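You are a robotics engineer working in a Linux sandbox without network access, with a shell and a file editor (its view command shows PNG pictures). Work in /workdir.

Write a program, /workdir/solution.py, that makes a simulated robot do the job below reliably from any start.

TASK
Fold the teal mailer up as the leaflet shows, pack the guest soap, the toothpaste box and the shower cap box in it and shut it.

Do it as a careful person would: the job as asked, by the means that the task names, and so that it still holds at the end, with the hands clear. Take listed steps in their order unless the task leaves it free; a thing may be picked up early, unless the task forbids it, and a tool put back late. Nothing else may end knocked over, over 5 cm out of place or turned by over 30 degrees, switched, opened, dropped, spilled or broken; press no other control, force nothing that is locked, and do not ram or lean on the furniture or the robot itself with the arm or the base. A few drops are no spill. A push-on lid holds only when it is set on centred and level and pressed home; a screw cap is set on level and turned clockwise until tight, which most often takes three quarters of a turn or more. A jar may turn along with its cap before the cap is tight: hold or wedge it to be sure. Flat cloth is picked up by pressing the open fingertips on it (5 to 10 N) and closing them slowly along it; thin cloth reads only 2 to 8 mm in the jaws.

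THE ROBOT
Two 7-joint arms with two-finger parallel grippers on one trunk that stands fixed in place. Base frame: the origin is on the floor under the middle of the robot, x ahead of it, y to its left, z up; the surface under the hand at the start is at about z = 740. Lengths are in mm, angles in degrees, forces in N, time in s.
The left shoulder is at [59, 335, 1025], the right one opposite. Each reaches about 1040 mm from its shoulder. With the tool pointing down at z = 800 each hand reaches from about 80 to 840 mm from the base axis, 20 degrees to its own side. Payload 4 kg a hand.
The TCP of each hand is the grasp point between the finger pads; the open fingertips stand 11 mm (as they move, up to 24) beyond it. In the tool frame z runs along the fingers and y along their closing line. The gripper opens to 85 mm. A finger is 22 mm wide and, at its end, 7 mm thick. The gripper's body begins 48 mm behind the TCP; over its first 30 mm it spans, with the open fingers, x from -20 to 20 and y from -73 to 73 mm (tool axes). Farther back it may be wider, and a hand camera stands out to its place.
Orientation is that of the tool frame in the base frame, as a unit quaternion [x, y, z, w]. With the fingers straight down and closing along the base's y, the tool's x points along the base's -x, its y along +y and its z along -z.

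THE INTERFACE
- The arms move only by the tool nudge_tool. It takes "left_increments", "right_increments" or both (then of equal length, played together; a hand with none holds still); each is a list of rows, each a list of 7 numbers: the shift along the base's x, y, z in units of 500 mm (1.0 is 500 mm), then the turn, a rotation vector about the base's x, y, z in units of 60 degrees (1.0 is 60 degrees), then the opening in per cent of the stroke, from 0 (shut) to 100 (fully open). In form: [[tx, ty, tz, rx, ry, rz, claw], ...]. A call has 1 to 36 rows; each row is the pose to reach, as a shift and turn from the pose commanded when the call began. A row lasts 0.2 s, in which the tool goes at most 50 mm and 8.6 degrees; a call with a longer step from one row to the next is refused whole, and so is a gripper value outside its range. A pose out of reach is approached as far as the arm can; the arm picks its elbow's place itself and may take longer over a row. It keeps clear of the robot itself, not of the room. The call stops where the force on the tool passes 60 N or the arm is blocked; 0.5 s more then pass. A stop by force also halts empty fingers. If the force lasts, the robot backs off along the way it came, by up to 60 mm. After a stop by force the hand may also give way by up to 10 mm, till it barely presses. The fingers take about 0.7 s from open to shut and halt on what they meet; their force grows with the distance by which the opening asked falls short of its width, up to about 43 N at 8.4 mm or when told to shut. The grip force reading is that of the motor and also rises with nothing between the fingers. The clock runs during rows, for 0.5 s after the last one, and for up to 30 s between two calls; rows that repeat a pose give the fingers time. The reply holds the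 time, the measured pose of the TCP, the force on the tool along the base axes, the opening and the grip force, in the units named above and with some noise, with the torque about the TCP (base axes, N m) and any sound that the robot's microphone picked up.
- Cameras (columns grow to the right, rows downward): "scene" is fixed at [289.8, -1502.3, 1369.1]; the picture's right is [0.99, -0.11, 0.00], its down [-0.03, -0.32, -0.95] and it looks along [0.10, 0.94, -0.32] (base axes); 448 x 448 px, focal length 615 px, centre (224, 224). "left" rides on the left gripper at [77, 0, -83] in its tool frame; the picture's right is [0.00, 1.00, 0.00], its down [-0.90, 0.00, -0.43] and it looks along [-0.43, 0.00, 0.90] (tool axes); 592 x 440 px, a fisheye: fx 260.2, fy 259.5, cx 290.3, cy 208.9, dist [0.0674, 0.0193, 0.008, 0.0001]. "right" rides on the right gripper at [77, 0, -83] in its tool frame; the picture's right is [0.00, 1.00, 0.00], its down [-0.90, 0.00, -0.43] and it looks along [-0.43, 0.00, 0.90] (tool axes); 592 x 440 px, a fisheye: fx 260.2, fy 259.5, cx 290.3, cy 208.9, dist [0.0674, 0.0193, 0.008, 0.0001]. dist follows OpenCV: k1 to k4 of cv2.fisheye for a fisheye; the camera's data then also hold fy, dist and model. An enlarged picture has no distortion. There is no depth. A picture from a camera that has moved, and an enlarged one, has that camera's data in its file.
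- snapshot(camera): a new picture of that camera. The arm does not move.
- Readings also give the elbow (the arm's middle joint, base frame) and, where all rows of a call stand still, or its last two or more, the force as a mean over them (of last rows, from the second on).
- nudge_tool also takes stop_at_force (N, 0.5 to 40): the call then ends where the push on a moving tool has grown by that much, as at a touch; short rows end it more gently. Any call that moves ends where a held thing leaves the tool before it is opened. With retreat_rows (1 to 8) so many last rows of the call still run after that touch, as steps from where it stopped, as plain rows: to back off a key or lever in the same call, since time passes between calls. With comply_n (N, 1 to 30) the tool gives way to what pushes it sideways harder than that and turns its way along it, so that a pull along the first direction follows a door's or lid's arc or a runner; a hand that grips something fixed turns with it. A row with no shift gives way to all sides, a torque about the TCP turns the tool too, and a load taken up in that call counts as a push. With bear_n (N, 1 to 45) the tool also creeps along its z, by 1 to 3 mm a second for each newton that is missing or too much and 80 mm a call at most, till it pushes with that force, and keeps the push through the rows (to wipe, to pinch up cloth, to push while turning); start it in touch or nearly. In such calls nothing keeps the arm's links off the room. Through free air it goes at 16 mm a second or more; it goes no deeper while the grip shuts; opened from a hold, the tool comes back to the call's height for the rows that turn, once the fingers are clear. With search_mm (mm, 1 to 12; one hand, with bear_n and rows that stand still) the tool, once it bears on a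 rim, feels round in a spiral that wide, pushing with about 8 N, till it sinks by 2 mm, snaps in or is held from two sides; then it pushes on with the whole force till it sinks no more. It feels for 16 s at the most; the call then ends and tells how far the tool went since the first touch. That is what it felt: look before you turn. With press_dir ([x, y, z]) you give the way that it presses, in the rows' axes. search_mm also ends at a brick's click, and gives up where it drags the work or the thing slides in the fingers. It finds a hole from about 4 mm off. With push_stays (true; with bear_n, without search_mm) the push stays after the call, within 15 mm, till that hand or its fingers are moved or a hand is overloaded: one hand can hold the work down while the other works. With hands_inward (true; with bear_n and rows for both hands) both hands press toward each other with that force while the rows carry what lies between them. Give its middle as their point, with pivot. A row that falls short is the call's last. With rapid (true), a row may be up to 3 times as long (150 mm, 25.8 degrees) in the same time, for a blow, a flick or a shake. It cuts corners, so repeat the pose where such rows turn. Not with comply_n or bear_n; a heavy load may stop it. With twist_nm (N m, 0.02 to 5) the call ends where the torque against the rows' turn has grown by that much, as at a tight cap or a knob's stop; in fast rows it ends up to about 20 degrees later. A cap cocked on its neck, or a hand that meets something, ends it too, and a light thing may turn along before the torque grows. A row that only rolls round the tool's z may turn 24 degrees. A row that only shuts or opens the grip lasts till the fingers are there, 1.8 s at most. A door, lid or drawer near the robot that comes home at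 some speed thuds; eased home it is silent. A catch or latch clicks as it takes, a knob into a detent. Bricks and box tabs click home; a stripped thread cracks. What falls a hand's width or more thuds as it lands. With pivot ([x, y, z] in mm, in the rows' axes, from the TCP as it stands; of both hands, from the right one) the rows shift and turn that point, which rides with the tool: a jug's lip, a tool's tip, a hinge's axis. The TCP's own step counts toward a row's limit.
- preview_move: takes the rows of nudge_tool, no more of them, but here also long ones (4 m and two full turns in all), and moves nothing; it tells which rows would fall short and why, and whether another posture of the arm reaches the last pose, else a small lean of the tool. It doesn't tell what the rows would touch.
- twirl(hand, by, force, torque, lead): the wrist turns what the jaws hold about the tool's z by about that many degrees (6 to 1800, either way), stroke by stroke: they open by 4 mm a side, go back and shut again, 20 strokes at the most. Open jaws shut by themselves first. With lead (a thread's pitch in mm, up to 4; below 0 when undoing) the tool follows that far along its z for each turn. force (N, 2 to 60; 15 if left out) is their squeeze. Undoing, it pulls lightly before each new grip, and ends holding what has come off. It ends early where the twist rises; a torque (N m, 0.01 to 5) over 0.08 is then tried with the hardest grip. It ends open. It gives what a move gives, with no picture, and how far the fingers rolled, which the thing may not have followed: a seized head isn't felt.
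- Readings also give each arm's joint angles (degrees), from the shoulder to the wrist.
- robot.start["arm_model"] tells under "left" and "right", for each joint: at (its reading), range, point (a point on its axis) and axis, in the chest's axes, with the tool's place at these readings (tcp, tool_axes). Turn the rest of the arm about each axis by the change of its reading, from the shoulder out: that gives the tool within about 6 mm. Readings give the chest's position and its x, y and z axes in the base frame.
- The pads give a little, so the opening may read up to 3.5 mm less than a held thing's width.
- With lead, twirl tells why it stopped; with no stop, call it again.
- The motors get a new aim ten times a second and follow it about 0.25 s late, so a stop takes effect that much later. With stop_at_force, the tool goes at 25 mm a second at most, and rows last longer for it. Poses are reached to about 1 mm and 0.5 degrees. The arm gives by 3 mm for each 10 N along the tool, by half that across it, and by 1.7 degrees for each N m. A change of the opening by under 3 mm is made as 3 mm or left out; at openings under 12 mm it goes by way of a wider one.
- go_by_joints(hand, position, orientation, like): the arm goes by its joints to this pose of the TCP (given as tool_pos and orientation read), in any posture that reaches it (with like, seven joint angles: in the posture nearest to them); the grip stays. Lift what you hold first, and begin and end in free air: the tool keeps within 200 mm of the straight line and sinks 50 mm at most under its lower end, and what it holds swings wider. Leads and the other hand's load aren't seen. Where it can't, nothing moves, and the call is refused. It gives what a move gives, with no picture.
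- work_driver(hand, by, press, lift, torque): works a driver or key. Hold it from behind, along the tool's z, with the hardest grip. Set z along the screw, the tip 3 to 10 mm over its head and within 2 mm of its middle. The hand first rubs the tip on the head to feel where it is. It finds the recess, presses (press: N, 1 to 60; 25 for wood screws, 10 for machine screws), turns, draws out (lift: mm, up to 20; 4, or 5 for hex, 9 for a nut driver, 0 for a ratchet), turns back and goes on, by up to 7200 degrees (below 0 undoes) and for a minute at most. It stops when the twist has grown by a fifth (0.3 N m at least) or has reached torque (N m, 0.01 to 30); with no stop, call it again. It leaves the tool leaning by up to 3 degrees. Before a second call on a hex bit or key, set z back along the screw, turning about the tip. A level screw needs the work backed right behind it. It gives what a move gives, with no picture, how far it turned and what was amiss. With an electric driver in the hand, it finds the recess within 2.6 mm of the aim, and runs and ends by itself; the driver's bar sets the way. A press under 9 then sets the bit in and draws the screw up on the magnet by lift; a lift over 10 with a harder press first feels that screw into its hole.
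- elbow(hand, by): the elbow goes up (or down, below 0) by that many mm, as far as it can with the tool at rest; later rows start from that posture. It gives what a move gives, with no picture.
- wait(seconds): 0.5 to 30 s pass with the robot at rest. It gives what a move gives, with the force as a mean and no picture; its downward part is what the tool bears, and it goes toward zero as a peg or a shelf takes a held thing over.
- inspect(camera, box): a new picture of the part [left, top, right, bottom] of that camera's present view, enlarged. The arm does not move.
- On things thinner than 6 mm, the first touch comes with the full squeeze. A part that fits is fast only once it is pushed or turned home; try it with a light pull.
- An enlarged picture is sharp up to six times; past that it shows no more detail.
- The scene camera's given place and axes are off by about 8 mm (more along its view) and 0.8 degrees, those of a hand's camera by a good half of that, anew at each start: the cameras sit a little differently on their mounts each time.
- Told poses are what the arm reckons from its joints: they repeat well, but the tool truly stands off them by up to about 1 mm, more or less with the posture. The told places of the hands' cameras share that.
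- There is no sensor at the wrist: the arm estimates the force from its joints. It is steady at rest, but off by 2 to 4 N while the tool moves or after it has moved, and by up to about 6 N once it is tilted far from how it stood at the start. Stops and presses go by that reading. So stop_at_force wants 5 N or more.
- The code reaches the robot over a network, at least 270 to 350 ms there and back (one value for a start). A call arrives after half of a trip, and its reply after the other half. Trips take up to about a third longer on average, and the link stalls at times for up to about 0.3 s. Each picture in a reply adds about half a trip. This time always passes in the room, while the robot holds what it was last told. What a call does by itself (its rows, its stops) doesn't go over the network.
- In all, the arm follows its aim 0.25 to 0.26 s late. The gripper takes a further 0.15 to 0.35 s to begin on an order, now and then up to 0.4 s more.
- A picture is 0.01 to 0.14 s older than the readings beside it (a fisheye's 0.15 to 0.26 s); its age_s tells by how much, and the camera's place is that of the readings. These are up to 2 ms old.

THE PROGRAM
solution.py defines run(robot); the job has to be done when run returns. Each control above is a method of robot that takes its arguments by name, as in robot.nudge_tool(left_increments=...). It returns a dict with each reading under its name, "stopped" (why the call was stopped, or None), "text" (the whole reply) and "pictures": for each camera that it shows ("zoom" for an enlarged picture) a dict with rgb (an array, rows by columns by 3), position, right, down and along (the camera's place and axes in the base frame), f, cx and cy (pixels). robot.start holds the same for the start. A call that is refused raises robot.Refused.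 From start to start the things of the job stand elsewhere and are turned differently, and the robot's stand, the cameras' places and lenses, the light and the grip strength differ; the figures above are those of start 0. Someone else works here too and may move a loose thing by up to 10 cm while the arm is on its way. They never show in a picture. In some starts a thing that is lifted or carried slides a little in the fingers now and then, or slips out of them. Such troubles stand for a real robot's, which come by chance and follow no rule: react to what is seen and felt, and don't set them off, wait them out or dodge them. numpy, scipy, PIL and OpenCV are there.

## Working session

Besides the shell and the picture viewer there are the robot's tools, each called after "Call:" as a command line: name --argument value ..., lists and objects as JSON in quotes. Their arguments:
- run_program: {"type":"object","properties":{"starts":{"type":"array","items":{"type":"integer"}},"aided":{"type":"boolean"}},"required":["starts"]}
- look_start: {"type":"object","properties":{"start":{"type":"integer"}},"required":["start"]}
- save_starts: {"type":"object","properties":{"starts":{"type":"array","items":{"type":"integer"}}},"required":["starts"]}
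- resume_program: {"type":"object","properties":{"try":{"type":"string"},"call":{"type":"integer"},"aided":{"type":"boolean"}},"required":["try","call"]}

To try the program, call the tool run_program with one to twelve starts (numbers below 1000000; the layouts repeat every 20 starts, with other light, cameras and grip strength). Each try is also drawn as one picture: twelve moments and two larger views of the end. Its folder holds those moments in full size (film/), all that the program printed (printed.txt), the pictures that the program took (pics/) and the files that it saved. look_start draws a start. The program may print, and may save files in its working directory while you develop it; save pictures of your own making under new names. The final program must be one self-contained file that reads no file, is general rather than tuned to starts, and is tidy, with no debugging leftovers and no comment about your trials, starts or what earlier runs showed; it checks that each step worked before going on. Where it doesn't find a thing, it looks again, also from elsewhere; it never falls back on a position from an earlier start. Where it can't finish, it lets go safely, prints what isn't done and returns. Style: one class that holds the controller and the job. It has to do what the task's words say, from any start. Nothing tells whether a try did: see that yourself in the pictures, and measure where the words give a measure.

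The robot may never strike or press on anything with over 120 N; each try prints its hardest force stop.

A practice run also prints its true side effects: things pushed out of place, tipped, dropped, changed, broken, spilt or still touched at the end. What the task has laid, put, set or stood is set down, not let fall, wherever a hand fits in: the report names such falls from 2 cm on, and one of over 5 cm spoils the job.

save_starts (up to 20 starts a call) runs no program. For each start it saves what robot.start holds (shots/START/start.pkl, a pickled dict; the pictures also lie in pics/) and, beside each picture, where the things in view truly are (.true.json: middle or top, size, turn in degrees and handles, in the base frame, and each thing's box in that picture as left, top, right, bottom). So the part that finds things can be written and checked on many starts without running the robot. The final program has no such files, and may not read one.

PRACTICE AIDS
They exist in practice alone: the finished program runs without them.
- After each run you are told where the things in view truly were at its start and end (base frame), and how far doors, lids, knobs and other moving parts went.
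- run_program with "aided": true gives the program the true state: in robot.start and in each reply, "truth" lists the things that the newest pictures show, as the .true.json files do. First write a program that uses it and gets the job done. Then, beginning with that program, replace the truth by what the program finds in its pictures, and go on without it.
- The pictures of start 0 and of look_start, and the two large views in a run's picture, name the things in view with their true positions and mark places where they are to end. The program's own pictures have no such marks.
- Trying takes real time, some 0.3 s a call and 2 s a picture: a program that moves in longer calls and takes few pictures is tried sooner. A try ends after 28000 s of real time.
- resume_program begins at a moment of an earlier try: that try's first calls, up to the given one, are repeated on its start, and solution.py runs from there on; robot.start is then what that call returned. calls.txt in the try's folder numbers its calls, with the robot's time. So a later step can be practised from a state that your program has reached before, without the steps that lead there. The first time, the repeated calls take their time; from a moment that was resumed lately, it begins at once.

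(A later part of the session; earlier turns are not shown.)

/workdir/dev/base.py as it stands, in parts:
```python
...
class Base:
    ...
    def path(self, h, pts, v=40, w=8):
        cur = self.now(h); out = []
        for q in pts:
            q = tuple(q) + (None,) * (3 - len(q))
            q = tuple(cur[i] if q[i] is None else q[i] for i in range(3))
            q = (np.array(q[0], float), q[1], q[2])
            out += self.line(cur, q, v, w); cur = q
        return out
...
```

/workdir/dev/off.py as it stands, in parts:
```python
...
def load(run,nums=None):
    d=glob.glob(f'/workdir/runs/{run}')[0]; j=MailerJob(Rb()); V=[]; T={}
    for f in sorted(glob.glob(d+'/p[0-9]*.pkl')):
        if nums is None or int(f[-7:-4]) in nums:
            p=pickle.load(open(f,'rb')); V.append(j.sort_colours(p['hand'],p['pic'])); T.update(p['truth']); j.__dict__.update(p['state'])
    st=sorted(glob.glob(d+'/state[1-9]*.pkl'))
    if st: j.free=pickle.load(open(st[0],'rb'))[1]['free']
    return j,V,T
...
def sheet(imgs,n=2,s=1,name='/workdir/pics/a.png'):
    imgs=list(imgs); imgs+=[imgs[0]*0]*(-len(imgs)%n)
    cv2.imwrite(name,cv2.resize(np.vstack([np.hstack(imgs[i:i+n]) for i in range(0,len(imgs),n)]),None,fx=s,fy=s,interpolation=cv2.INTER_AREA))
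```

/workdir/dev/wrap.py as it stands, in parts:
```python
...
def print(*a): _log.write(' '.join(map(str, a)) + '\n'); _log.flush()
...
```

```bash
cd /workdir && sed -n 860,1280p solution.py
```

```text
        self.come_down(hand, self.pose(hand, (248, -25, 7), 180, (52, 0), 60, pad=OUTER, by=(25, 0, 0)))
        self.to(-hand, by=(0, 0, 28), speed=100)
        self.to(hand, (216, -25, 7), pad=OUTER, speed=100)
        self.to(-hand, by=(0, 0, -28), speed=100)
        for angle in range(10, 91, 10):
            shovel(angle)
        self.dwell(1)
        for angle in range(80, 29, -10):
            shovel(angle)
        shovel(30, 270)
        self.fold[wall] = 41
        self.look({wall: (0, 90)})
        return self.fold[wall] > 30

    def hold_lid_upright(self, hand):
        """Push the leaning lid upright with one finger, then grip its flap."""
        def behind(angle, gap=50):
            at = on_panel({'back': angle}, 'flap', 50, 283, -HALF_CARD)
            return self.pose(hand, at, *GRIPS['flap'][1:], gap, by=(0, 0, -22), pad=BACK)

        self.hold(-hand, 'front')
        self.come_down(hand, behind(self.fold['back'] - 4))
        for angle in np.linspace(self.fold['back'], 90, 6):
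            self.glide({hand: behind(angle)}, 100)
        self.glide({hand: behind(90, 12)}, 30)
        self.pinch(hand, 'flap')
        self.let_go(-hand)
        self.fold['back'] = 89
        self.look()

    def roll_side(self, hand):
        """Push this side's strip upright and curl its inner wall over the ears."""
        def under(angle, u=212, z=0):
            return on_panel({('outer', 1): angle}, ('inner', 1), u, 0, z)

        start = min(self.fold['outer', self.side(hand)] - 13, 35)
        if self.fold['top', self.side(hand)] > 20:
            self.come_down(hand, self.pose(hand, (175, 0, 22), 180, (40, -10), 85, pad=OUTER))
            for u, z in (140, 22), (120, 32), (101, 36):
                self.to(hand, (u, 0, z), pad=OUTER, speed=60)
        else:
            self.come_down(hand, self.pose(hand, under(start, 255), 180, (45, -10), 0))
            self.to(hand, under(start))
            for angle, lean in (45, 40), (60, 37), (75, 33):
                self.to(hand, under(angle, z=-10), lean=(lean, -10))
            for u, z, lean, gap in (110, 114, 30, 10), (92, 114, 28, 56), (77, 110, 28, 56), (57, 93, 25, 56):
                self.to(hand, (u, 0, z), lean=(lean, -10), gap=gap, pad=INNER, speed=60)
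        self.to(hand, (51, 0, 69), lean=(25, -10), gap=56, pad=INNER, speed=60)
        for z, lean, gap in (38, 12, 48), (32, 4, 36), (17, -3, 32):
            self.to(hand, (101, 0, z), lean=(lean, -10), gap=gap, pad=OUTER, speed=40)
            self.dwell(.4)

    def squeeze_side(self, hand):
        """Pinch the double wall flat. Rocking the hand lifts the inner wall's tabs over the floor."""
        for rock in (4, 8, 12):
            self.to(hand, (102, 0, 17), lean=(-rock, -10), gap=23, pad=OUTER, speed=25)
            self.dwell(.6)
            self.to(hand, (94.5, 0, 18), lean=(rock / 2, -10), gap=0, speed=5)
            self.dwell(.8)
            flat = self.felt(hand, 'width') < 13
            if flat:
                break
        self.to(hand, (104, 0, 18), lean=(0, -10), gap=22 if flat else 40, pad=OUTER, speed=15)
        self.dwell(.6)
        self.to(hand, z=85)
        return flat

    def press_top(self, hand):
        self.come_down(hand, self.pose(hand, (95, -10, 85), 180, (0, -10), 0))
        self.dwell(.6)
        self.to(hand, z=72)
        self.to(hand, z=51, speed=20)
        self.dwell(.6)
        self.to(hand, z=85)

    def lock_side(self, hand):
        """Roll this side's inner wall in and press it down until its two tabs click."""
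        side = self.side(hand)
        second = self.fold['inner', -side] > 70
        if second:
            self.hold(-hand, 'side')
        elif self.holds.get(-hand) != 'flap':
            self.hold_lid_upright(-hand)
        self.clicks = 0
        self.roll_side(hand)
        flat = self.squeeze_side(hand)
        if flat:
            self.press_top(hand)
        self.to(hand, (150, -30, 130))
        self.send()
        locked = flat and self.clicks > 0
        self.fold.update(zip((('outer', side), ('top', side), ('inner', side)), [90 if locked else 45] * 3))
        if locked:
            self.fold.update(dict.fromkeys((('front_ear', side), ('back_ear', side), 'front', 'back'), 90))
            self.let_go(-hand)
            if second:
                self.press_top(-hand)
        self.look({('outer', side): (30, 90)})
        return locked and self.fold['outer', side] > 80

    # ---------------------------------------------------------------- packing

    def grasp_pose(self, place, z, gap):
        """The hand and the pose that best take or leave an item at this place."""
        choices = [(hand, vec(*place[:2], z, heading, *turn(0, 0, heading)[:2, 1] * 8, gap))
                   for hand in HANDS for heading in wrap(place[2] + 90) + vec(-180, 0, 180)]
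        return max(choices, key=lambda choice: min(self.ease(*choice), 40) - abs(choice[1][3]) / 10
                   + np.clip(choice[0] * (place[0] - self.middle), -60, 60))

    def spot(self, hand, name, floor=0):
        """Find an item with this hand's camera or else from other places; tell if it lies where it did."""
        found = self.find_item([self.view(hand)], name, floor)
        shift = found[0] - self.items[name][0] if found else np.full(3, 45)
        for u, v, heading in (200, 480, 70), (150, 480, -60), (330, 420, 150), (330, 560, 0):
            if not found:
                self.withdraw(HANDS)
                self.glide({side: vec(self.middle + u * side, v, 290, heading * side, 0, 0, 85) for side in HANDS})
                found = self.find_item([self.view(side) for side in HANDS], name)
        if not found:
            raise RuntimeError(f'the {name} is nowhere to be seen')
        self.items[name] = found
        return max(*abs(shift[:2]), abs(wrap(2 * shift[2]))) < 8

    def in_mailer(self, place):
        """A place in mailer axes; its turn is 0 for an item that lies along v."""
        u, v, angle = place - self.place
        return np.r_[turn(0, 0, -self.place[2])[:2, :2] @ (u, v), wrap(2 * angle + 180) / 2]

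    def is_inside(self, name):
        return self.fold['front'] > 80 and (abs(self.in_mailer(self.items[name][0]))[:2] < (82, 45)).all()

    def is_hemmed_in(self, name):
        """Tell if an item lies so near to the folded mailer that no hand fits in between."""
        u, v, _ = self.in_mailer(self.items[name][0])
        near = abs(u) < np.interp(v, (-15, 15), (180, 225)) and abs(v) < 170
        return near and self.fold['front'] > 80 and not self.is_inside(name)

    def peer_in(self, hand, name):
        self.to(hand, z=250)
        self.to(hand, (0, 10, 250), 180, (0, 0), 85)
        return self.spot(hand, name, FLOOR)

    def sight(self, name):
        """Hover over an item until two looks agree on its place; return the hand."""
        for height in (140, 70, 70, 70, 70):
            if self.is_hemmed_in(name):
                raise RuntimeError(f'the {name} lies too near to the mailer')
            hand, pose = self.grasp_pose(self.items[name][0], height, 85)
            self.withdraw([-hand])
            if self.is_inside(name):
                still = self.peer_in(hand, name)
            else:
                self.come_down(hand, pose)
                still = self.spot(hand, name)
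            if still and height < 100:
                return hand
        raise RuntimeError(f'the {name} does not lie still')

    def reach_in(self, hand, place, gap):
        """Feel down round an item that has fallen into the mailer; it may lie on another one."""
        u, v, askew = self.in_mailer(place) * (self.side(hand), 1, self.side(hand))
        tilt = np.clip((abs(u) + gap / 2 - 57) / 47, 0, 14 / max(gap, 36))
        at = np.clip(u, gap / 2 - 81, 81 - gap / 2), np.clip(v, -20, 3), 80
        lean = -np.sign(u) * np.degrees(tilt), -8
        self.come_down(hand, self.pose(hand, at, 180 + np.clip(askew, -40, 40), lean, gap))
        self.send()
        self.to(hand, z=FLOOR + max(3, 1 + (gap / 2 + 5) * tilt), speed=25)
        self.send(touch=8)

    def close_on(self, hand, name):
        """Close just under an item's width or, if nothing is felt there, under its height."""
        self.holds[hand], gap = name, self.aim[hand][6]
        for size in postures(name):
            self.grip(hand, min(gap, size[1] - 4))
            if self.has_item(hand):
                break
        if not self.has_item(hand) or self.felt(hand, 'width') > size[1] + 5:
            self.grip(hand, gap)
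            self.let_go(hand)
            self.send()
            raise RuntimeError(f'the grip on the {name} missed')
        self.items[name] = self.items[name][0], size

    def pick(self, name):
        """Take an item with a light grip; return the hand."""
        hand = self.sight(name)
        (place, (_, width, _)), pose = self.items[name], self.aim[hand].copy()
        if self.is_inside(name):
            self.reach_in(hand, place, width + 9)
        else:
            gap = SIZES[name][1] + 24
            pose[3] += wrap(2 * (place[2] + 90 - pose[3])) / 2
            pose[[0, 1, 2, 6]] = *place[:2], 3 + tip_length(width) - tip_length(gap), gap
            self.come_down(hand, pose, 100)
        self.close_on(hand, name)
        self.to(hand, z=90 if self.is_inside(name) else 25, speed=60)
        self.check_grip(hand)
        return hand

    def has_item(self, hand):
        return self.felt(hand, 'grip_force') > 3 and self.felt(hand, 'width') > self.aim[hand][6] + 1

    def check_grip(self, hand):
        if not self.has_item(hand):
            raise RuntimeError(f'the {self.holds[hand]} is not in the fingers')

    def set_down(self, hand, floor):
        """Lower the held item until it touches, and let it go."""
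        for _ in range(3):
            self.check_grip(hand)
            self.to(hand, z=floor + 2.5, speed=25)
            self.send(touch=7)
            if self.aim[hand][2] < floor + 7:
                break
        if self.aim[hand][2] > floor + 32:
            raise RuntimeError(f'the {self.holds[hand]} meets something on its way down')
        self.let_go(hand)

    def park(self, hand, place):
        name = self.holds[hand]
        self.come_down(hand, vec(*place[:2], 20, 0, 0, 8, self.aim[hand][6]))
        self.set_down(hand, 0)
        self.grip(hand, 85)
        self.spot(hand, name)

    def clear_space(self):
        """Move items aside that lie where the blank and the hands will pass."""
        def ground(*names):
            return self.footprint([face for name in names for face in self.item_faces(*self.items[name])])

        faces = [face for place in self.route(self.tipping_place()) for face in self.mailer_faces(place, {})]
        room = np.minimum(distance_to(self.footprint(faces)) * CELL - 30, abs(GRID[..., 0] - self.middle) - 325)
        for name in SIZES:
            if room[ground(name) > 0].min() < 0:
                spare = np.minimum.reduce([room - 35, distance_to(~self.free) * CELL - 50,
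                                           distance_to(ground(*SIZES.keys() - {name})) * CELL - 75])
                hand = self.pick(name)
                cost = np.linalg.norm(GRID - (self.middle + 380 * hand, 560), axis=2) - 20 * np.minimum(spare, 0)
                self.to(hand, z=35)
                self.park(hand, GRID.reshape(-1, 2)[cost.argmin()])
        before = self.place
        self.look()
        self.find_items()
        return self.lies_at(before, (15, 15, 5)) and room[ground(*SIZES) > 0].min() > -25

    def free_item(self, name):
        """Take the mailer aside and move an item out of the room that it needs."""
        offset = self.items[name][0][0] - self.place[0]
        side = RIGHT if offset > 0 else LEFT
        self.move_tray(-side, self.place + (offset - 240 * side, 0, 0))
        self.park(self.pick(name), self.packing_place() + (235 * side, 25, 0))

    def pack(self, name):
        """Lay an item on the mailer's floor. By a side wall it goes in edge first, to clear the knuckles.

        An item that has fallen in is laid anew, if the fingers can get round it.
        """
        if self.is_hemmed_in(name):
            self.free_item(name)
        if not self.is_inside(name):
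            self.move_tray(LEFT if self.items[name][0][0] > self.place[0] else RIGHT, self.packing_place())
        elif self.failures > 3:
            print(f'The {name} stays where it fell into the mailer.')
            return True
        hand = self.pick(name)
        size, (u, tilt) = self.items[name][1], vec(*SLOTS[name]) * self.side(hand)
        self.to(hand, z=max(35, self.aim[hand][2]))
        self.to(hand, (200, -25, self.aim[hand][2]), 180, (0, -8))
        self.look()
        self.check_grip(hand)
        slid, play = self.slip(hand, size), (SIZES[PASTE][0] - size[0]) / 3
        v = min(1 + slid - np.clip(slid, -play, play), 7)
        self.glide({hand: self.pose(hand, z=90), -hand: self.pose(-hand, by=(60, 0, 0))})
        self.to(hand, (u - tilt / 2, -5, 90))
        self.to(hand, (u, v, 90), lean=(tilt, -8))
        self.set_down(hand, FLOOR + size[1] / 2 * np.sin(np.radians(abs(tilt))))
        self.peer_in(hand, name)
        self.look()
        return self.is_inside(name)

    # ---------------------------------------------------------------- shutting

    def fold_flap(self):
        self.hold(LEFT, 'lid')
        self.come_down(RIGHT, self.pose(RIGHT, (10, 75, 216), 180, (15, 5), 0))
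        for v, z, lean in ((48, 216, 4), (28, 207, 2), (14, 190, -4), (10, 174, -12), (12, 157, -19),
                           (16, 148, -25), (21, 142, -27)):
            self.to(RIGHT, (10, v, z), lean=(15, lean), speed=100)
        self.dwell(4)
        self.to(RIGHT, (10, 0, 175), speed=100)
        self.to(RIGHT, (10, -25, 215), lean=(15, -10))
        self.fold['flap'] = 77
        self.look({'flap': (0, 110)})
        return self.fold['flap'] > 60

    def fold_wing(self, hand, where):
        """Sweep this side's wing round with one finger and pinch it flat on the lid."""
        self.hold(-hand, where)
        wing = 'wing', self.side(hand)
        self.come_down(hand, self.pose(hand, (190, 98, 150), -90, (58, 0), 40))
        for u, v, gap in ((128, 78, 40), (128, 55, 40), (124, 34, 60), (108, 18, 70), (93, 14, 70),
                          (76, 16, 70), (60, 26, 50), (52, 39, 18), (52, 45, 11)):
            self.to(hand, (u, v, 112), gap=gap, pad=FRONT, speed=60)
        self.dwell(5)
        for at, gap in (((60, 26, 112), 50), ((76, 5, 112), 70), ((80, -12, 112), 80), ((160, -12, 160), 80)):
            self.to(hand, at, gap=gap, pad=FRONT, speed=60)
        self.fold[wing] = 97
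        self.look({wing: (0, 120), 'lid': (0, 30)})
        return self.fold[wing] > 85

    def tuck_flap(self):
        """Clamp the flap against the wings and swing it in behind the front wall."""
        def straddle(angle, more):
            fold = {'back': 90, 'lid': angle, 'flap': 113}
            rear = on_panel(fold, 'lid', 0, 185.4, -HALF_CARD)
            span = rear - on_panel(fold, 'flap', 0, 265.4, -HALF_CARD)
            lean = -np.degrees(np.arctan2(span[2], span[1]))
            return self.pose(RIGHT, rear - span / 2, -90, (0, lean), np.linalg.norm(span) + more)

        start = self.fold['lid']
        self.come_down(RIGHT, straddle(start, 10) + (0, 0, 30, 0, 0, 0, 0))
        self.glide({RIGHT: straddle(start, 10)}, 50)
        self.glide({RIGHT: straddle(start, -4)})
        self.dwell(1)
        for angle in np.linspace(start, 64, 9)[1:]:
            self.glide({RIGHT: straddle(angle, -4)}, 50)
        self.dwell(.4)
        self.glide({RIGHT: self.on_lid(65)}, 60)
        self.dwell(1)

    def on_lid(self, angle):
        """The right hand's pose with its rear finger on the lid."""
        at = on_panel({'back': 90, 'lid': angle}, 'lid', 0, 185.4, -HALF_CARD)
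        return self.pose(RIGHT, at, -90, (0, np.interp(angle, (65, 68, 75, 85), (-34, -15, -5, 0))), 58, pad=BACK)

    def shut_lid(self):
        """Tuck the flap in and push the lid home. Seen from behind, a lid that stands ajar shows best."""
        self.let_go(*HANDS)
        self.look({'lid': (0, 90), 'flap': (50, 110)})
        if self.fold['lid'] < 65:
            self.tuck_flap()
        else:
            self.come_down(RIGHT, self.on_lid(68) + (0, 0, 20, 0, 0, 0, 0))
        for angle in (68, 75, 85, 90, 93, 96):
            self.glide({RIGHT: self.on_lid(angle)}, 60)
        self.dwell(2)
        self.to(RIGHT, by=(0, 0, 60), speed=60)
        self.dwell(2)
        self.fold.update(lid=90, flap=90)
        self.look({'lid': (0, 90)})
        self.withdraw(HANDS, -120, 110)
        self.views += [self.view(hand) for hand in HANDS]
        seen = self.track(self.views, {'lid': (0, 90), 'flap': (50, 90)})
        return seen and self.fold['lid'] > 84 and self.fold['flap'] > 80

    # ---------------------------------------------------------------- the whole job

    def clear_hands(self):
        """Put down and let go of whatever is held, and raise both hands."""
        self.rows, self.aim = [], self.sent
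        self.untwist()
        for hand in HANDS:
            name = self.holds.get(hand)
            if name in SIZES and self.has_item(hand):
                self.to(hand, z=90)
                self.park(hand, self.place + (235 * hand, 25, 0) if self.is_inside(name) else self.items[name][0])
        self.let_go(*HANDS)
        self.withdraw(HANDS)
        self.send()

    def attempt(self, what, step, *args):
        """Repeat a step until its check passes, five times at most."""
        upset = False
        for self.failures in range(5):
            try:
                if upset and step != self.survey:
                    self.clear_hands()
                    self.look()
                    self.find_items()
                upset = False
                self.untwist()
                if step(*args):
                    return True
                print(f'Not yet done: {what}.')
            except (RuntimeError, self.robot.Refused) as trouble:
                print(f'Trouble while trying to {what}: {trouble}')
                upset = True
        return False

    def run(self):
        steps = [('find the mailer and the items', self.survey),
                 ('make room for folding', self.clear_space),
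                 ('lift the lid off the table', self.lift_lid),
                 ('raise the back wall', self.raise_back),
                 ('turn the blank round', self.turn_blank),
                 ('raise the front wall', self.raise_front),
                 ('fold the first ears in', self.fold_ears, RIGHT),
                 ('fold the other ears in', self.fold_ears, LEFT),
                 ('raise the first side wall', self.raise_side, LEFT),
                 ('raise the other side wall', self.raise_side, RIGHT),
                 ('lock the first side wall', self.lock_side, LEFT),
                 ('lock the other side wall', self.lock_side, RIGHT),
                 *((f'pack the {name}', self.pack, name) for name in SLOTS),
                 ('fold the tuck flap', self.fold_flap),
                 ('fold the first lid wing', self.fold_wing, RIGHT, 'lid'),
                 ('fold the other lid wing', self.fold_wing, LEFT, 'corner'),
                 ('shut the lid', self.shut_lid)]
        while steps and self.attempt(*steps[0]):
            del steps[0]
        try:
            self.clear_hands()
        except (RuntimeError, self.robot.Refused) as trouble:
            print(f'The hands are not clear: {trouble}')
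        print('Not done: ' + ', '.join(step[0] for step in steps) if steps else 'The mailer is packed and shut.')


def run(robot):
    MailerJob(robot).run()
```

```bash
cd /workdir && cat runs/049_start115/pics/190_right.json; echo; python3 -c "
from PIL import Image
print(Image.open('runs/049_start115/film.png').size)"; ls runs/049_start115/pics | wc -l
```

```text
{"position": [504.5, -295.2, 1103.9], "right": [-0.8621, -0.5066, -0.0034], "down": [-0.4588, 0.7781, 0.4291], "along": [-0.2148, 0.3714, -0.9033], "f": 260.2, "cx": 290.3, "cy": 208.9, "fy": 259.5, "dist": [0.0674, 0.0193, 0.008, 0.0001], "model": "fisheye", "age_s": 0.187}
(1280, 1000)
156
```

View /workdir/runs/049_start115/film.png

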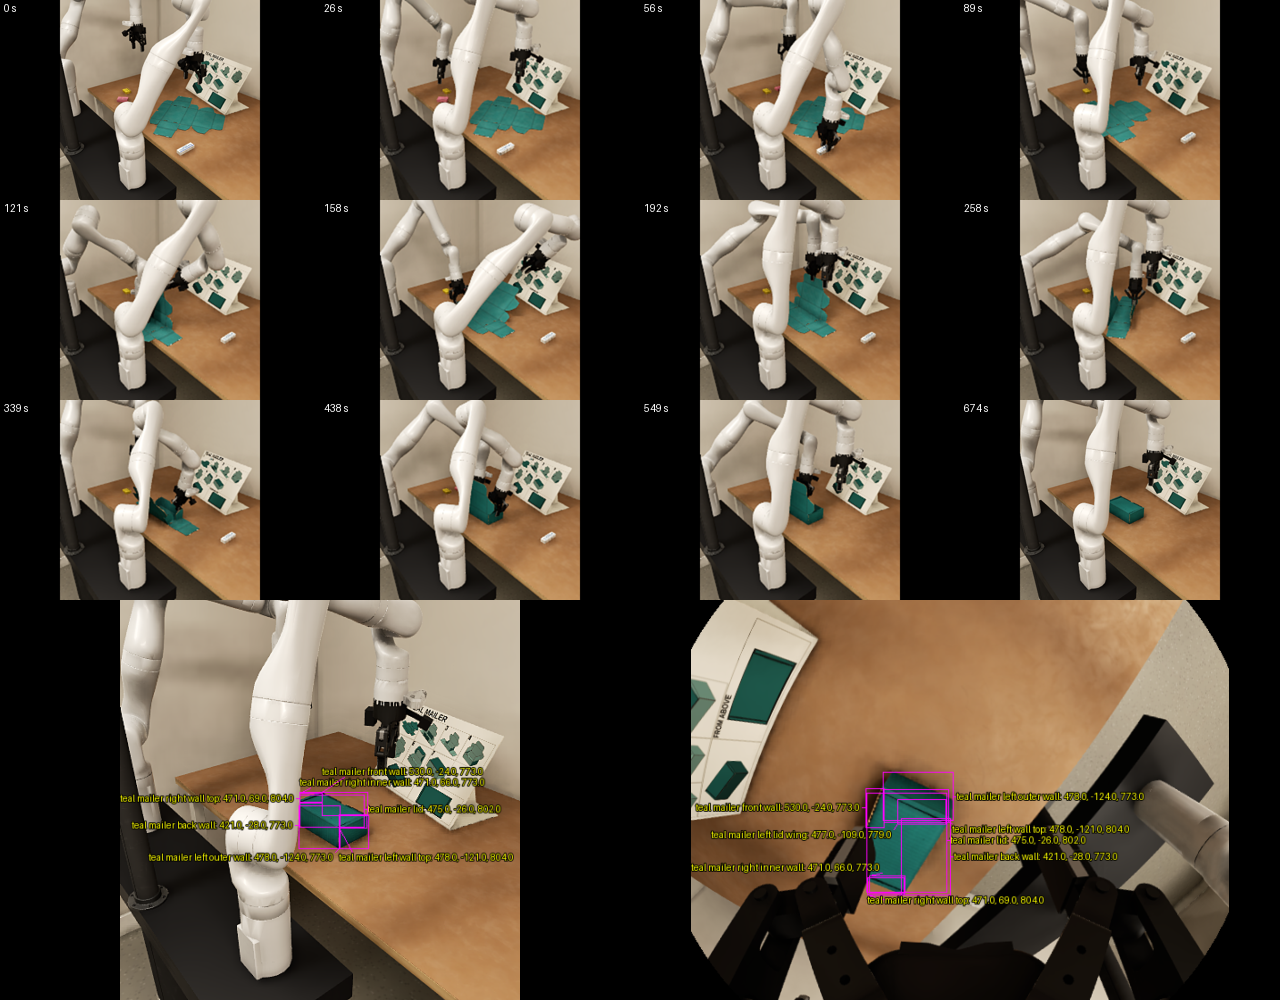

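```bash
cd /workdir && cat > dev/sheet.py <<'EOF'
import sys, glob, json, os, re
import numpy as np, cv2
def crop(path):
    im = cv2.imread(path); rgb = np.float32(im[..., ::-1])
    r, g, b = np.log(cv2.GaussianBlur(rgb, (0, 0), 1) + 12).transpose(2, 0, 1)
    a, c = r - g, g - b
    teal = np.uint8((a < -.25) & (c - a > .27) & (c > -.2))
    n, lab, st, cen = cv2.connectedComponentsWithStats(teal)
    k = 1 + np.argmax(st[1:, 4] - 8 * np.hypot(*(cen[1:] - (290, 260)).T))
    x, y = cen[k].astype(int)
    x = np.clip(x, 100, 492); y = np.clip(y, 80, 360)
    out = cv2.resize(im[y-80:y+80, x-100:x+100], None, fx=1.6, fy=1.6, interpolation=cv2.INTER_CUBIC)
    return np.uint8(255 * (out / 255) ** .7)
tiles = []
for d in sorted(glob.glob(f'runs/{sys.argv[1]}_start*')):
    js = sorted(glob.glob(d + '/pics/*.json'), key=lambda p: int(os.path.basename(p).split('_')[0]))
    peers = []
    for j in js:
        c = json.load(open(j))
        if 'scene' in j: continue
        if abs(c['position'][2] - 1084) < 8 and c['right'][1] < -.95 or (abs(c['position'][2] - 1084) < 8 and abs(c['right'][1]) > .95):
            peers.append(j)
    pair = [crop(p[:-5] + '.png') for p in ((peers or js)[-1], js[-1])]
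    t = np.hstack(pair)
    cv2.putText(t, d.split('start')[1], (4, 20), 0, .7, (0, 255, 255), 2)
    tiles.append(t)
if len(tiles) % 2: tiles.append(np.zeros_like(tiles[0]))
cv2.imwrite(f'pics/sheet_{sys.argv[1]}.png', np.vstack([np.hstack(tiles[i:i+2]) for i in range(0, len(tiles), 2)]))
EOF
python3 dev/sheet.py 049
```

```text
(no output)
```

View /workdir/pics/sheet_049.png

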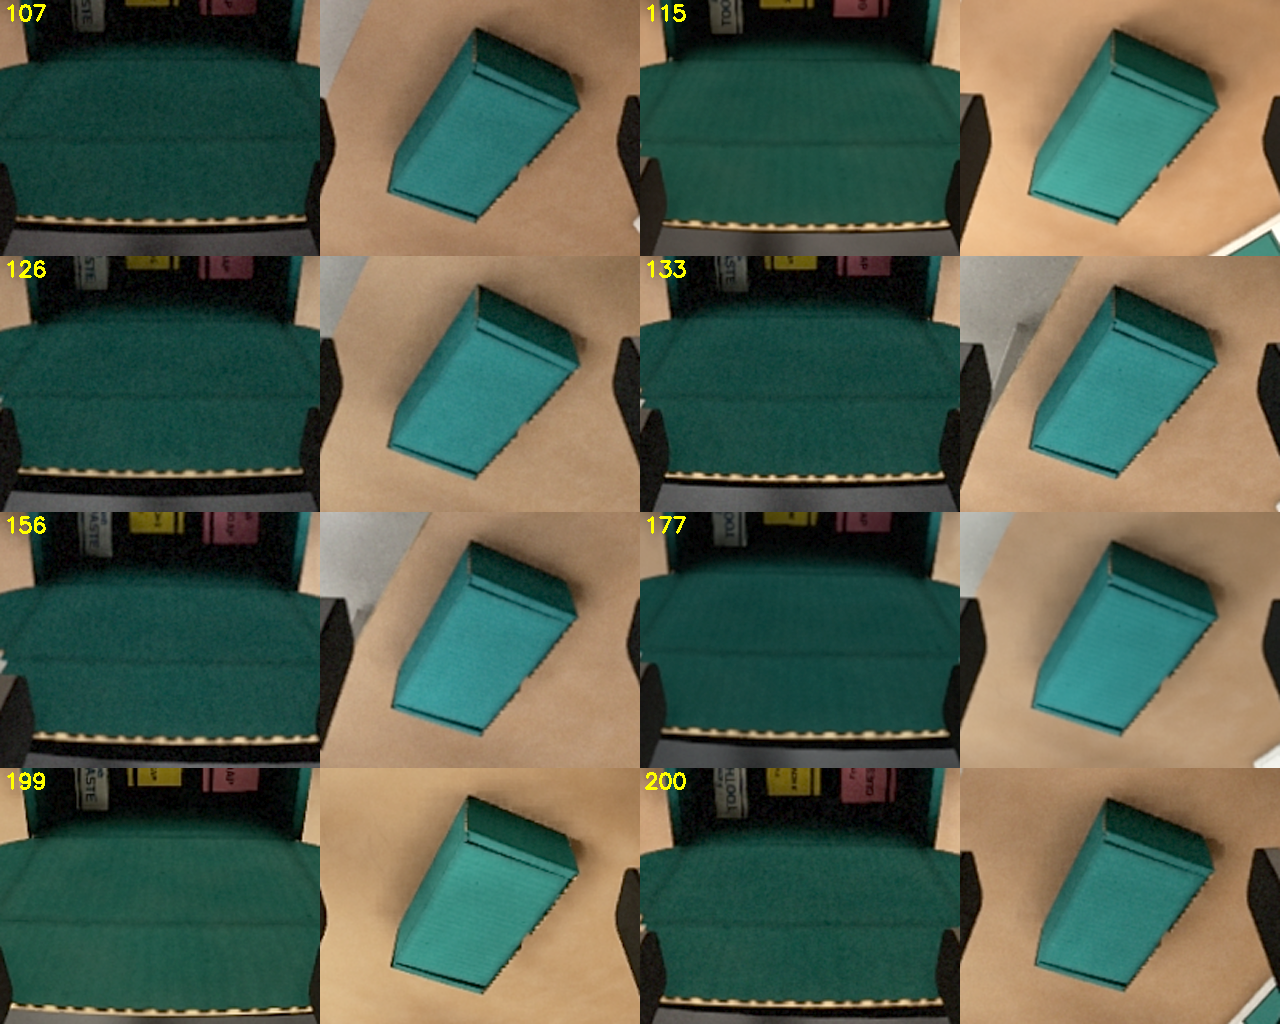

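```bash
cd /workdir && python3 - <<'EOF'
s = open('dev/sheet.py').read()
s = s.replace("def crop(path):", "def crop(path, up=0):").replace("x = np.clip(x, 100, 492); y = np.clip(y, 80, 360)", "x = np.clip(x, 100, 492); y = np.clip(y - up, 80, 360)")
s = s.replace("pair = [crop(p[:-5] + '.png') for p in ((peers or js)[-1], js[-1])]", "pair = [crop(p[:-5] + '.png', up) for p, up in (((peers or js)[-1], 95), (js[-1], 0))]")
open('dev/sheet.py', 'w').write(s)
EOF
python3 dev/sheet.py 049; cmp solution.py dev/final_049.py && echo same
```

```text
same
```

Call:
run_program --starts '[221,242,263,284,305,328,349,370,391,412,434,458]'

```text
start 221: the program ran to its end; ended at 639 s after 195 calls; force stops 0; side effects: none; picture: runs/050_start221/film.png
truly, at the start (base frame, mm): teal mailer middle [621.0, 142.0, 741.0], turned 177.0 degrees; guest soap middle [457.0, 333.0, 749.0], turned -155.0 degrees; teal mailer inside top [621.0, 138.0, 743.0], turned 177.0 degrees; toothpaste box middle [567.0, -326.0, 749.0], turned 27.0 degrees; shower cap box middle [567.0, 348.0, 748.0], turned 41.0 degrees; teal mailer tuck flap middle [607.0, -109.0, 741.0], turned to -0.0 degrees (shut 90.0, open 0.0); teal mailer right lid wing middle [501.0, -22.0, 741.0], turned to 0.0 degrees (shut 90.0, open 0.0); teal mailer lid middle [611.0, -28.0, 741.0], turned to -0.0 degrees (shut 90.0, open 0.0); teal mailer right back ear middle [497.0, 64.0, 741.0], turned to 0.0 degrees (shut 90.0, open 0.0); teal mailer right front ear middle [507.0, 233.0, 741.0], turned to -0.0 degrees (shut 90.0, open 0.0); teal mailer back wall middle [616.0, 56.0, 741.0], turned to -0.0 degrees (shut 90.0, open 0.0); teal mailer left lid wing middle [722.0, -35.0, 741.0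], turned to 0.0 degrees (shut 90.0, open 0.0); teal mailer right wall top middle [456.0, 151.0, 741.0], turned to 0.0 degrees (shut 90.0, open 0.0); teal mailer right inner wall middle [422.0, 153.0, 741.0], turned to 0.0 degrees (shut 90.0, open 0.0); teal mailer right outer wall middle [491.0, 149.0, 741.0], turned to -0.0 degrees (shut 90.0, open 0.0); teal mailer front wall middle [626.0, 228.0, 741.0], turned to 0.0 degrees (shut 90.0, open 0.0)
truly, at the end (base frame, mm): teal mailer right wall top middle [464.0, 65.0, 805.0], turned to 90.0 degrees (shut 90.0, open 0.0); teal mailer left wall top middle [484.0, -124.0, 804.0], turned to 91.9 degrees (shut 90.0, open 0.0); teal mailer right outer wall middle [464.0, 69.0, 773.0], turned to 89.6 degrees (shut 90.0, open 0.0); teal mailer left outer wall middle [485.0, -127.0, 773.0], turned to 89.6 degrees (shut 90.0, open 0.0); teal mailer right lid wing middle [464.0, 54.0, 779.0], turned to 98.1 degrees (shut 90.0, open 0.0); teal mailer left lid wing middle [482.0, -113.0, 779.0], turned to 98.3 degrees (shut 90.0, open 0.0); teal mailer right inner wall middle [465.0, 62.0, 774.0], turned to 89.3 degrees (shut 90.0, open 0.0); teal mailer left inner wall middle [484.0, -120.0, 773.0], turned to 87.4 degrees (shut 90.0, open 0.0); teal mailer lid middle [474.0, -29.0, 802.0], turned to 91.3 degrees (shut 90.0, open 0.0); teal mailer front wall middle [529.0, -23.0, 773.0], turned to 89.2 degrees (shut 90.0, open 0.0); teal mailer back wall middle [421.0, -35.0, 773.0], turned to 91.2 degrees (shut 90.0, open 0.0)
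truly, parts that move: teal mailer tuck flap turns from 90 (shut) to 0 (open) degrees: -0 at the start, -0 to 133.9 on the way, 88.3 at the end; teal mailer right lid wing turns from 90 (shut) to 0 (open) degrees: 0 at the start, -0.1 to 168.1 on the way, 98.1 at the end; teal mailer lid turns from 90 (shut) to 0 (open) degrees: -0 at the start, -0.6 to 91.3 on the way, 91.3 at the end; teal mailer right back ear turns from 90 (shut) to 0 (open) degrees: 0 at the start, -1.1 to 159.5 on the way, 89.5 at the end; teal mailer right front ear turns from 90 (shut) to 0 (open) degrees: -0 at the start, -24.9 to 92.5 on the way, 89.5 at the end; teal mailer back wall turns from 90 (shut) to 0 (open) degrees: -0 at the start, -0.8 to 91.2 on the way, 91.2 at the end; teal mailer left lid wing turns from 90 (shut) to 0 (open) degrees: 0 at the start, 0 to 168.2 on the way, 98.3 at the end; teal mailer right wall top turns from 90 (shut) to 0 (open) degrees: 0 at the start, 0 to 93.4 on the way, 90 at the end
Trouble while trying to make room for folding: the grip on the toothpaste box missed
The mailer is packed and shut.

start 242: the program ran to its end; ended at 664 s after 201 calls; force stops 0; side effects: none; picture: runs/050_start242/film.png
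truly, at the start (base frame, mm): teal mailer middle [569.0, 85.0, 741.0], turned -50.0 degrees; guest soap middle [393.0, 355.0, 749.0], turned 16.0 degrees; teal mailer inside top [572.0, 88.0, 743.0], turned -50.0 degrees; toothpaste box middle [410.0, -252.0, 749.0], turned 97.0 degrees; shower cap box middle [579.0, 338.0, 748.0], turned -133.0 degrees; teal mailer right front ear middle [581.0, -60.0, 741.0], turned to -0.0 degrees (shut 90.0, open 0.0); teal mailer left inner wall middle [441.0, 238.0, 741.0], turned to 0.0 degrees (shut 90.0, open 0.0); teal mailer front wall middle [504.0, 30.0, 741.0], turned to 0.0 degrees (shut 90.0, open 0.0); teal mailer left back ear middle [557.0, 231.0, 741.0], turned to 0.0 degrees (shut 90.0, open 0.0); teal mailer left lid wing middle [629.0, 279.0, 741.0], turned to 0.0 degrees (shut 90.0, open 0.0); teal mailer left wall top middle [463.0, 211.0, 741.0], turned to 0.0 degrees (shut 90.0, open 0.0); teal mailer left outer wall middle [485.0, 185.0, 741.0], turned to -0.0 degrees (shut 90.0, open 0.0); teal mailer right outer wall middle [653.0, -14.0, 741.0], turned to -0.0 degrees (shut 90.0, open 0.0); teal mailer left front ear middle [428.0, 122.0, 741.0], turned to -0.0 degrees (shut 90.0, open 0.0); teal mailer right wall top middle [675.0, -41.0, 741.0], turned to 0.0 degrees (shut 90.0, open 0.0); teal mailer right inner wall middle [697.0, -67.0, 741.0], turned to 0.0 degrees (shut 90.0, open 0.0)
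truly, at the end (base frame, mm): teal mailer right wall top middle [477.0, 70.0, 804.0], turned to 91.6 degrees (shut 90.0, open 0.0); teal mailer left wall top middle [481.0, -121.0, 804.0], turned to 91.4 degrees (shut 90.0, open 0.0); teal mailer right outer wall middle [477.0, 73.0, 773.0], turned to 89.6 degrees (shut 90.0, open 0.0); teal mailer right lid wing middle [476.0, 57.0, 779.0], turned to 100.6 degrees (shut 90.0, open 0.0); teal mailer right inner wall middle [477.0, 66.0, 773.0], turned to 87.7 degrees (shut 90.0, open 0.0); teal mailer left outer wall middle [481.0, -124.0, 773.0], turned to 89.6 degrees (shut 90.0, open 0.0); teal mailer left lid wing middle [480.0, -109.0, 779.0], turned to 98.4 degrees (shut 90.0, open 0.0); teal mailer left inner wall middle [481.0, -117.0, 773.0], turned to 87.9 degrees (shut 90.0, open 0.0); teal mailer lid middle [479.0, -25.0, 802.0], turned to 91.3 degrees (shut 90.0, open 0.0); teal mailer front wall middle [534.0, -24.0, 773.0], turned to 89.2 degrees (shut 90.0, open 0.0); teal mailer back wall middle [425.0, -27.0, 773.0], turned to 91.2 degrees (shut 90.0, open 0.0)
truly, parts that move: teal mailer right front ear turns from 90 (shut) to 0 (open) degrees: -0 at the start, -24.9 to 92.5 on the way, 89.5 at the end; teal mailer left inner wall turns from 90 (shut) to 0 (open) degrees: 0 at the start, 0 to 109.4 on the way, 87.9 at the end; teal mailer front wall turns from 90 (shut) to 0 (open) degrees: 0 at the start, -3.6 to 145.5 on the way, 89.2 at the end; teal mailer left back ear turns from 90 (shut) to 0 (open) degrees: 0 at the start, -3 to 158.5 on the way, 89.5 at the end; teal mailer left lid wing turns from 90 (shut) to 0 (open) degrees: 0 at the start, 0 to 168.4 on the way, 98.4 at the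 end; teal mailer left wall top turns from 90 (shut) to 0 (open) degrees: 0 at the start, -0.3 to 98.5 on the way, 91.4 at the end; teal mailer left outer wall turns from 90 (shut) to 0 (open) degrees: -0 at the start, -0 to 90.1 on the way, 89.6 at the end; teal mailer right outer wall turns from 90 (shut) to 0 (open) degrees: -0 at the start, -0 to 89.9 on the way, 89.6 at the end
The mailer is packed and shut.

start 263: the program ran to its end; ended at 623 s after 189 calls; force stops 0; side effects: none; picture: runs/050_start263/film.png
truly, at the start (base frame, mm): teal mailer middle [536.0, -81.0, 741.0], turned -73.0 degrees; guest soap middle [464.0, 202.0, 749.0], turned 101.0 degrees; teal mailer inside top [540.0, -80.0, 743.0], turned -73.0 degrees; toothpaste box middle [577.0, -384.0, 749.0], turned 179.0 degrees; shower cap box middle [650.0, 192.0, 748.0], turned -93.0 degrees; teal mailer right front ear middle [490.0, -219.0, 741.0], turned to -0.0 degrees (shut 90.0, open 0.0); teal mailer right wall top middle [584.0, -238.0, 741.0], turned to 0.0 degrees (shut 90.0, open 0.0); teal mailer right outer wall middle [574.0, -205.0, 741.0], turned to -0.0 degrees (shut 90.0, open 0.0); teal mailer right inner wall middle [594.0, -271.0, 741.0], turned to 0.0 degrees (shut 90.0, open 0.0); teal mailer front wall middle [454.0, -106.0, 741.0], turned to 0.0 degrees (shut 90.0, open 0.0); teal mailer left inner wall middle [478.0, 110.0, 741.0], turned to 0.0 degrees (shut 90.0, open 0.0); teal mailer left wall top middle [488.0, 77.0, 741.0], turned to 0.0 degrees (shut 90.0, open 0.0); teal mailer right back ear middle [652.0, -170.0, 741.0], turned to 0.0 degrees (shut 90.0, open 0.0); teal mailer left outer wall middle [498.0, 44.0,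 741.0], turned to -0.0 degrees (shut 90.0, open 0.0); teal mailer left back ear middle [583.0, 58.0, 741.0], turned to 0.0 degrees (shut 90.0, open 0.0); teal mailer left lid wing middle [667.0, 74.0, 741.0], turned to 0.0 degrees (shut 90.0, open 0.0)
truly, at the end (base frame, mm): teal mailer right wall top middle [469.0, 68.0, 804.0], turned to 90.6 degrees (shut 90.0, open 0.0); teal mailer left wall top middle [484.0, -122.0, 804.0], turned to 91.5 degrees (shut 90.0, open 0.0); teal mailer right outer wall middle [468.0, 71.0, 773.0], turned to 89.6 degrees (shut 90.0, open 0.0); teal mailer right lid wing middle [469.0, 56.0, 779.0], turned to 97.3 degrees (shut 90.0, open 0.0); teal mailer left outer wall middle [484.0, -126.0, 773.0], turned to 89.6 degrees (shut 90.0, open 0.0); teal mailer left lid wing middle [482.0, -111.0, 779.0], turned to 98.4 degrees (shut 90.0, open 0.0); teal mailer right inner wall middle [469.0, 64.0, 773.0], turned to 88.8 degrees (shut 90.0, open 0.0); teal mailer left inner wall middle [483.0, -118.0, 773.0], turned to 87.8 degrees (shut 90.0, open 0.0); teal mailer lid middle [476.0, -27.0, 802.0], turned to 91.2 degrees (shut 90.0, open 0.0); teal mailer front wall middle [531.0, -23.0, 773.0], turned to 89.2 degrees (shut 90.0, open 0.0); teal mailer back wall middle [423.0, -32.0, 773.0], turned to 91.2 degrees (shut 90.0, open 0.0)
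truly, parts that move: teal mailer right front ear turns from 90 (shut) to 0 (open) degrees: -0 at the start, -27.2 to 92 on the way, 89.5 at the end; teal mailer right wall top turns from 90 (shut) to 0 (open) degrees: 0 at the start, 0 to 95.4 on the way, 90.6 at the end; teal mailer right outer wall turns from 90 (shut) to 0 (open) degrees: -0 at the start, -0 to 89.9 on the way, 89.6 at the end; teal mailer right inner wall turns from 90 (shut) to 0 (open) degrees: 0 at the start, 0 to 109.6 on the way, 88.8 at the end; teal mailer front wall turns from 90 (shut) to 0 (open) degrees: 0 at the start, -3.7 to 146.3 on the way, 89.2 at the end; teal mailer left inner wall turns from 90 (shut) to 0 (open) degrees: 0 at the start, 0 to 110.2 on the way, 87.8 at the end; teal mailer left wall top turns from 90 (shut) to 0 (open) degrees: 0 at the start, -0.3 to 92.8 on the way, 91.5 at the end; teal mailer right back ear turns from 90 (shut) to 0 (open) degrees: 0 at the start, -1 to 161.8 on the way, 89.5 at the end
The mailer is packed and shut.

start 284: the program ran to its end; ended at 662 s after 200 calls; force stops 0; side effects: none; picture: runs/050_start284/film.png
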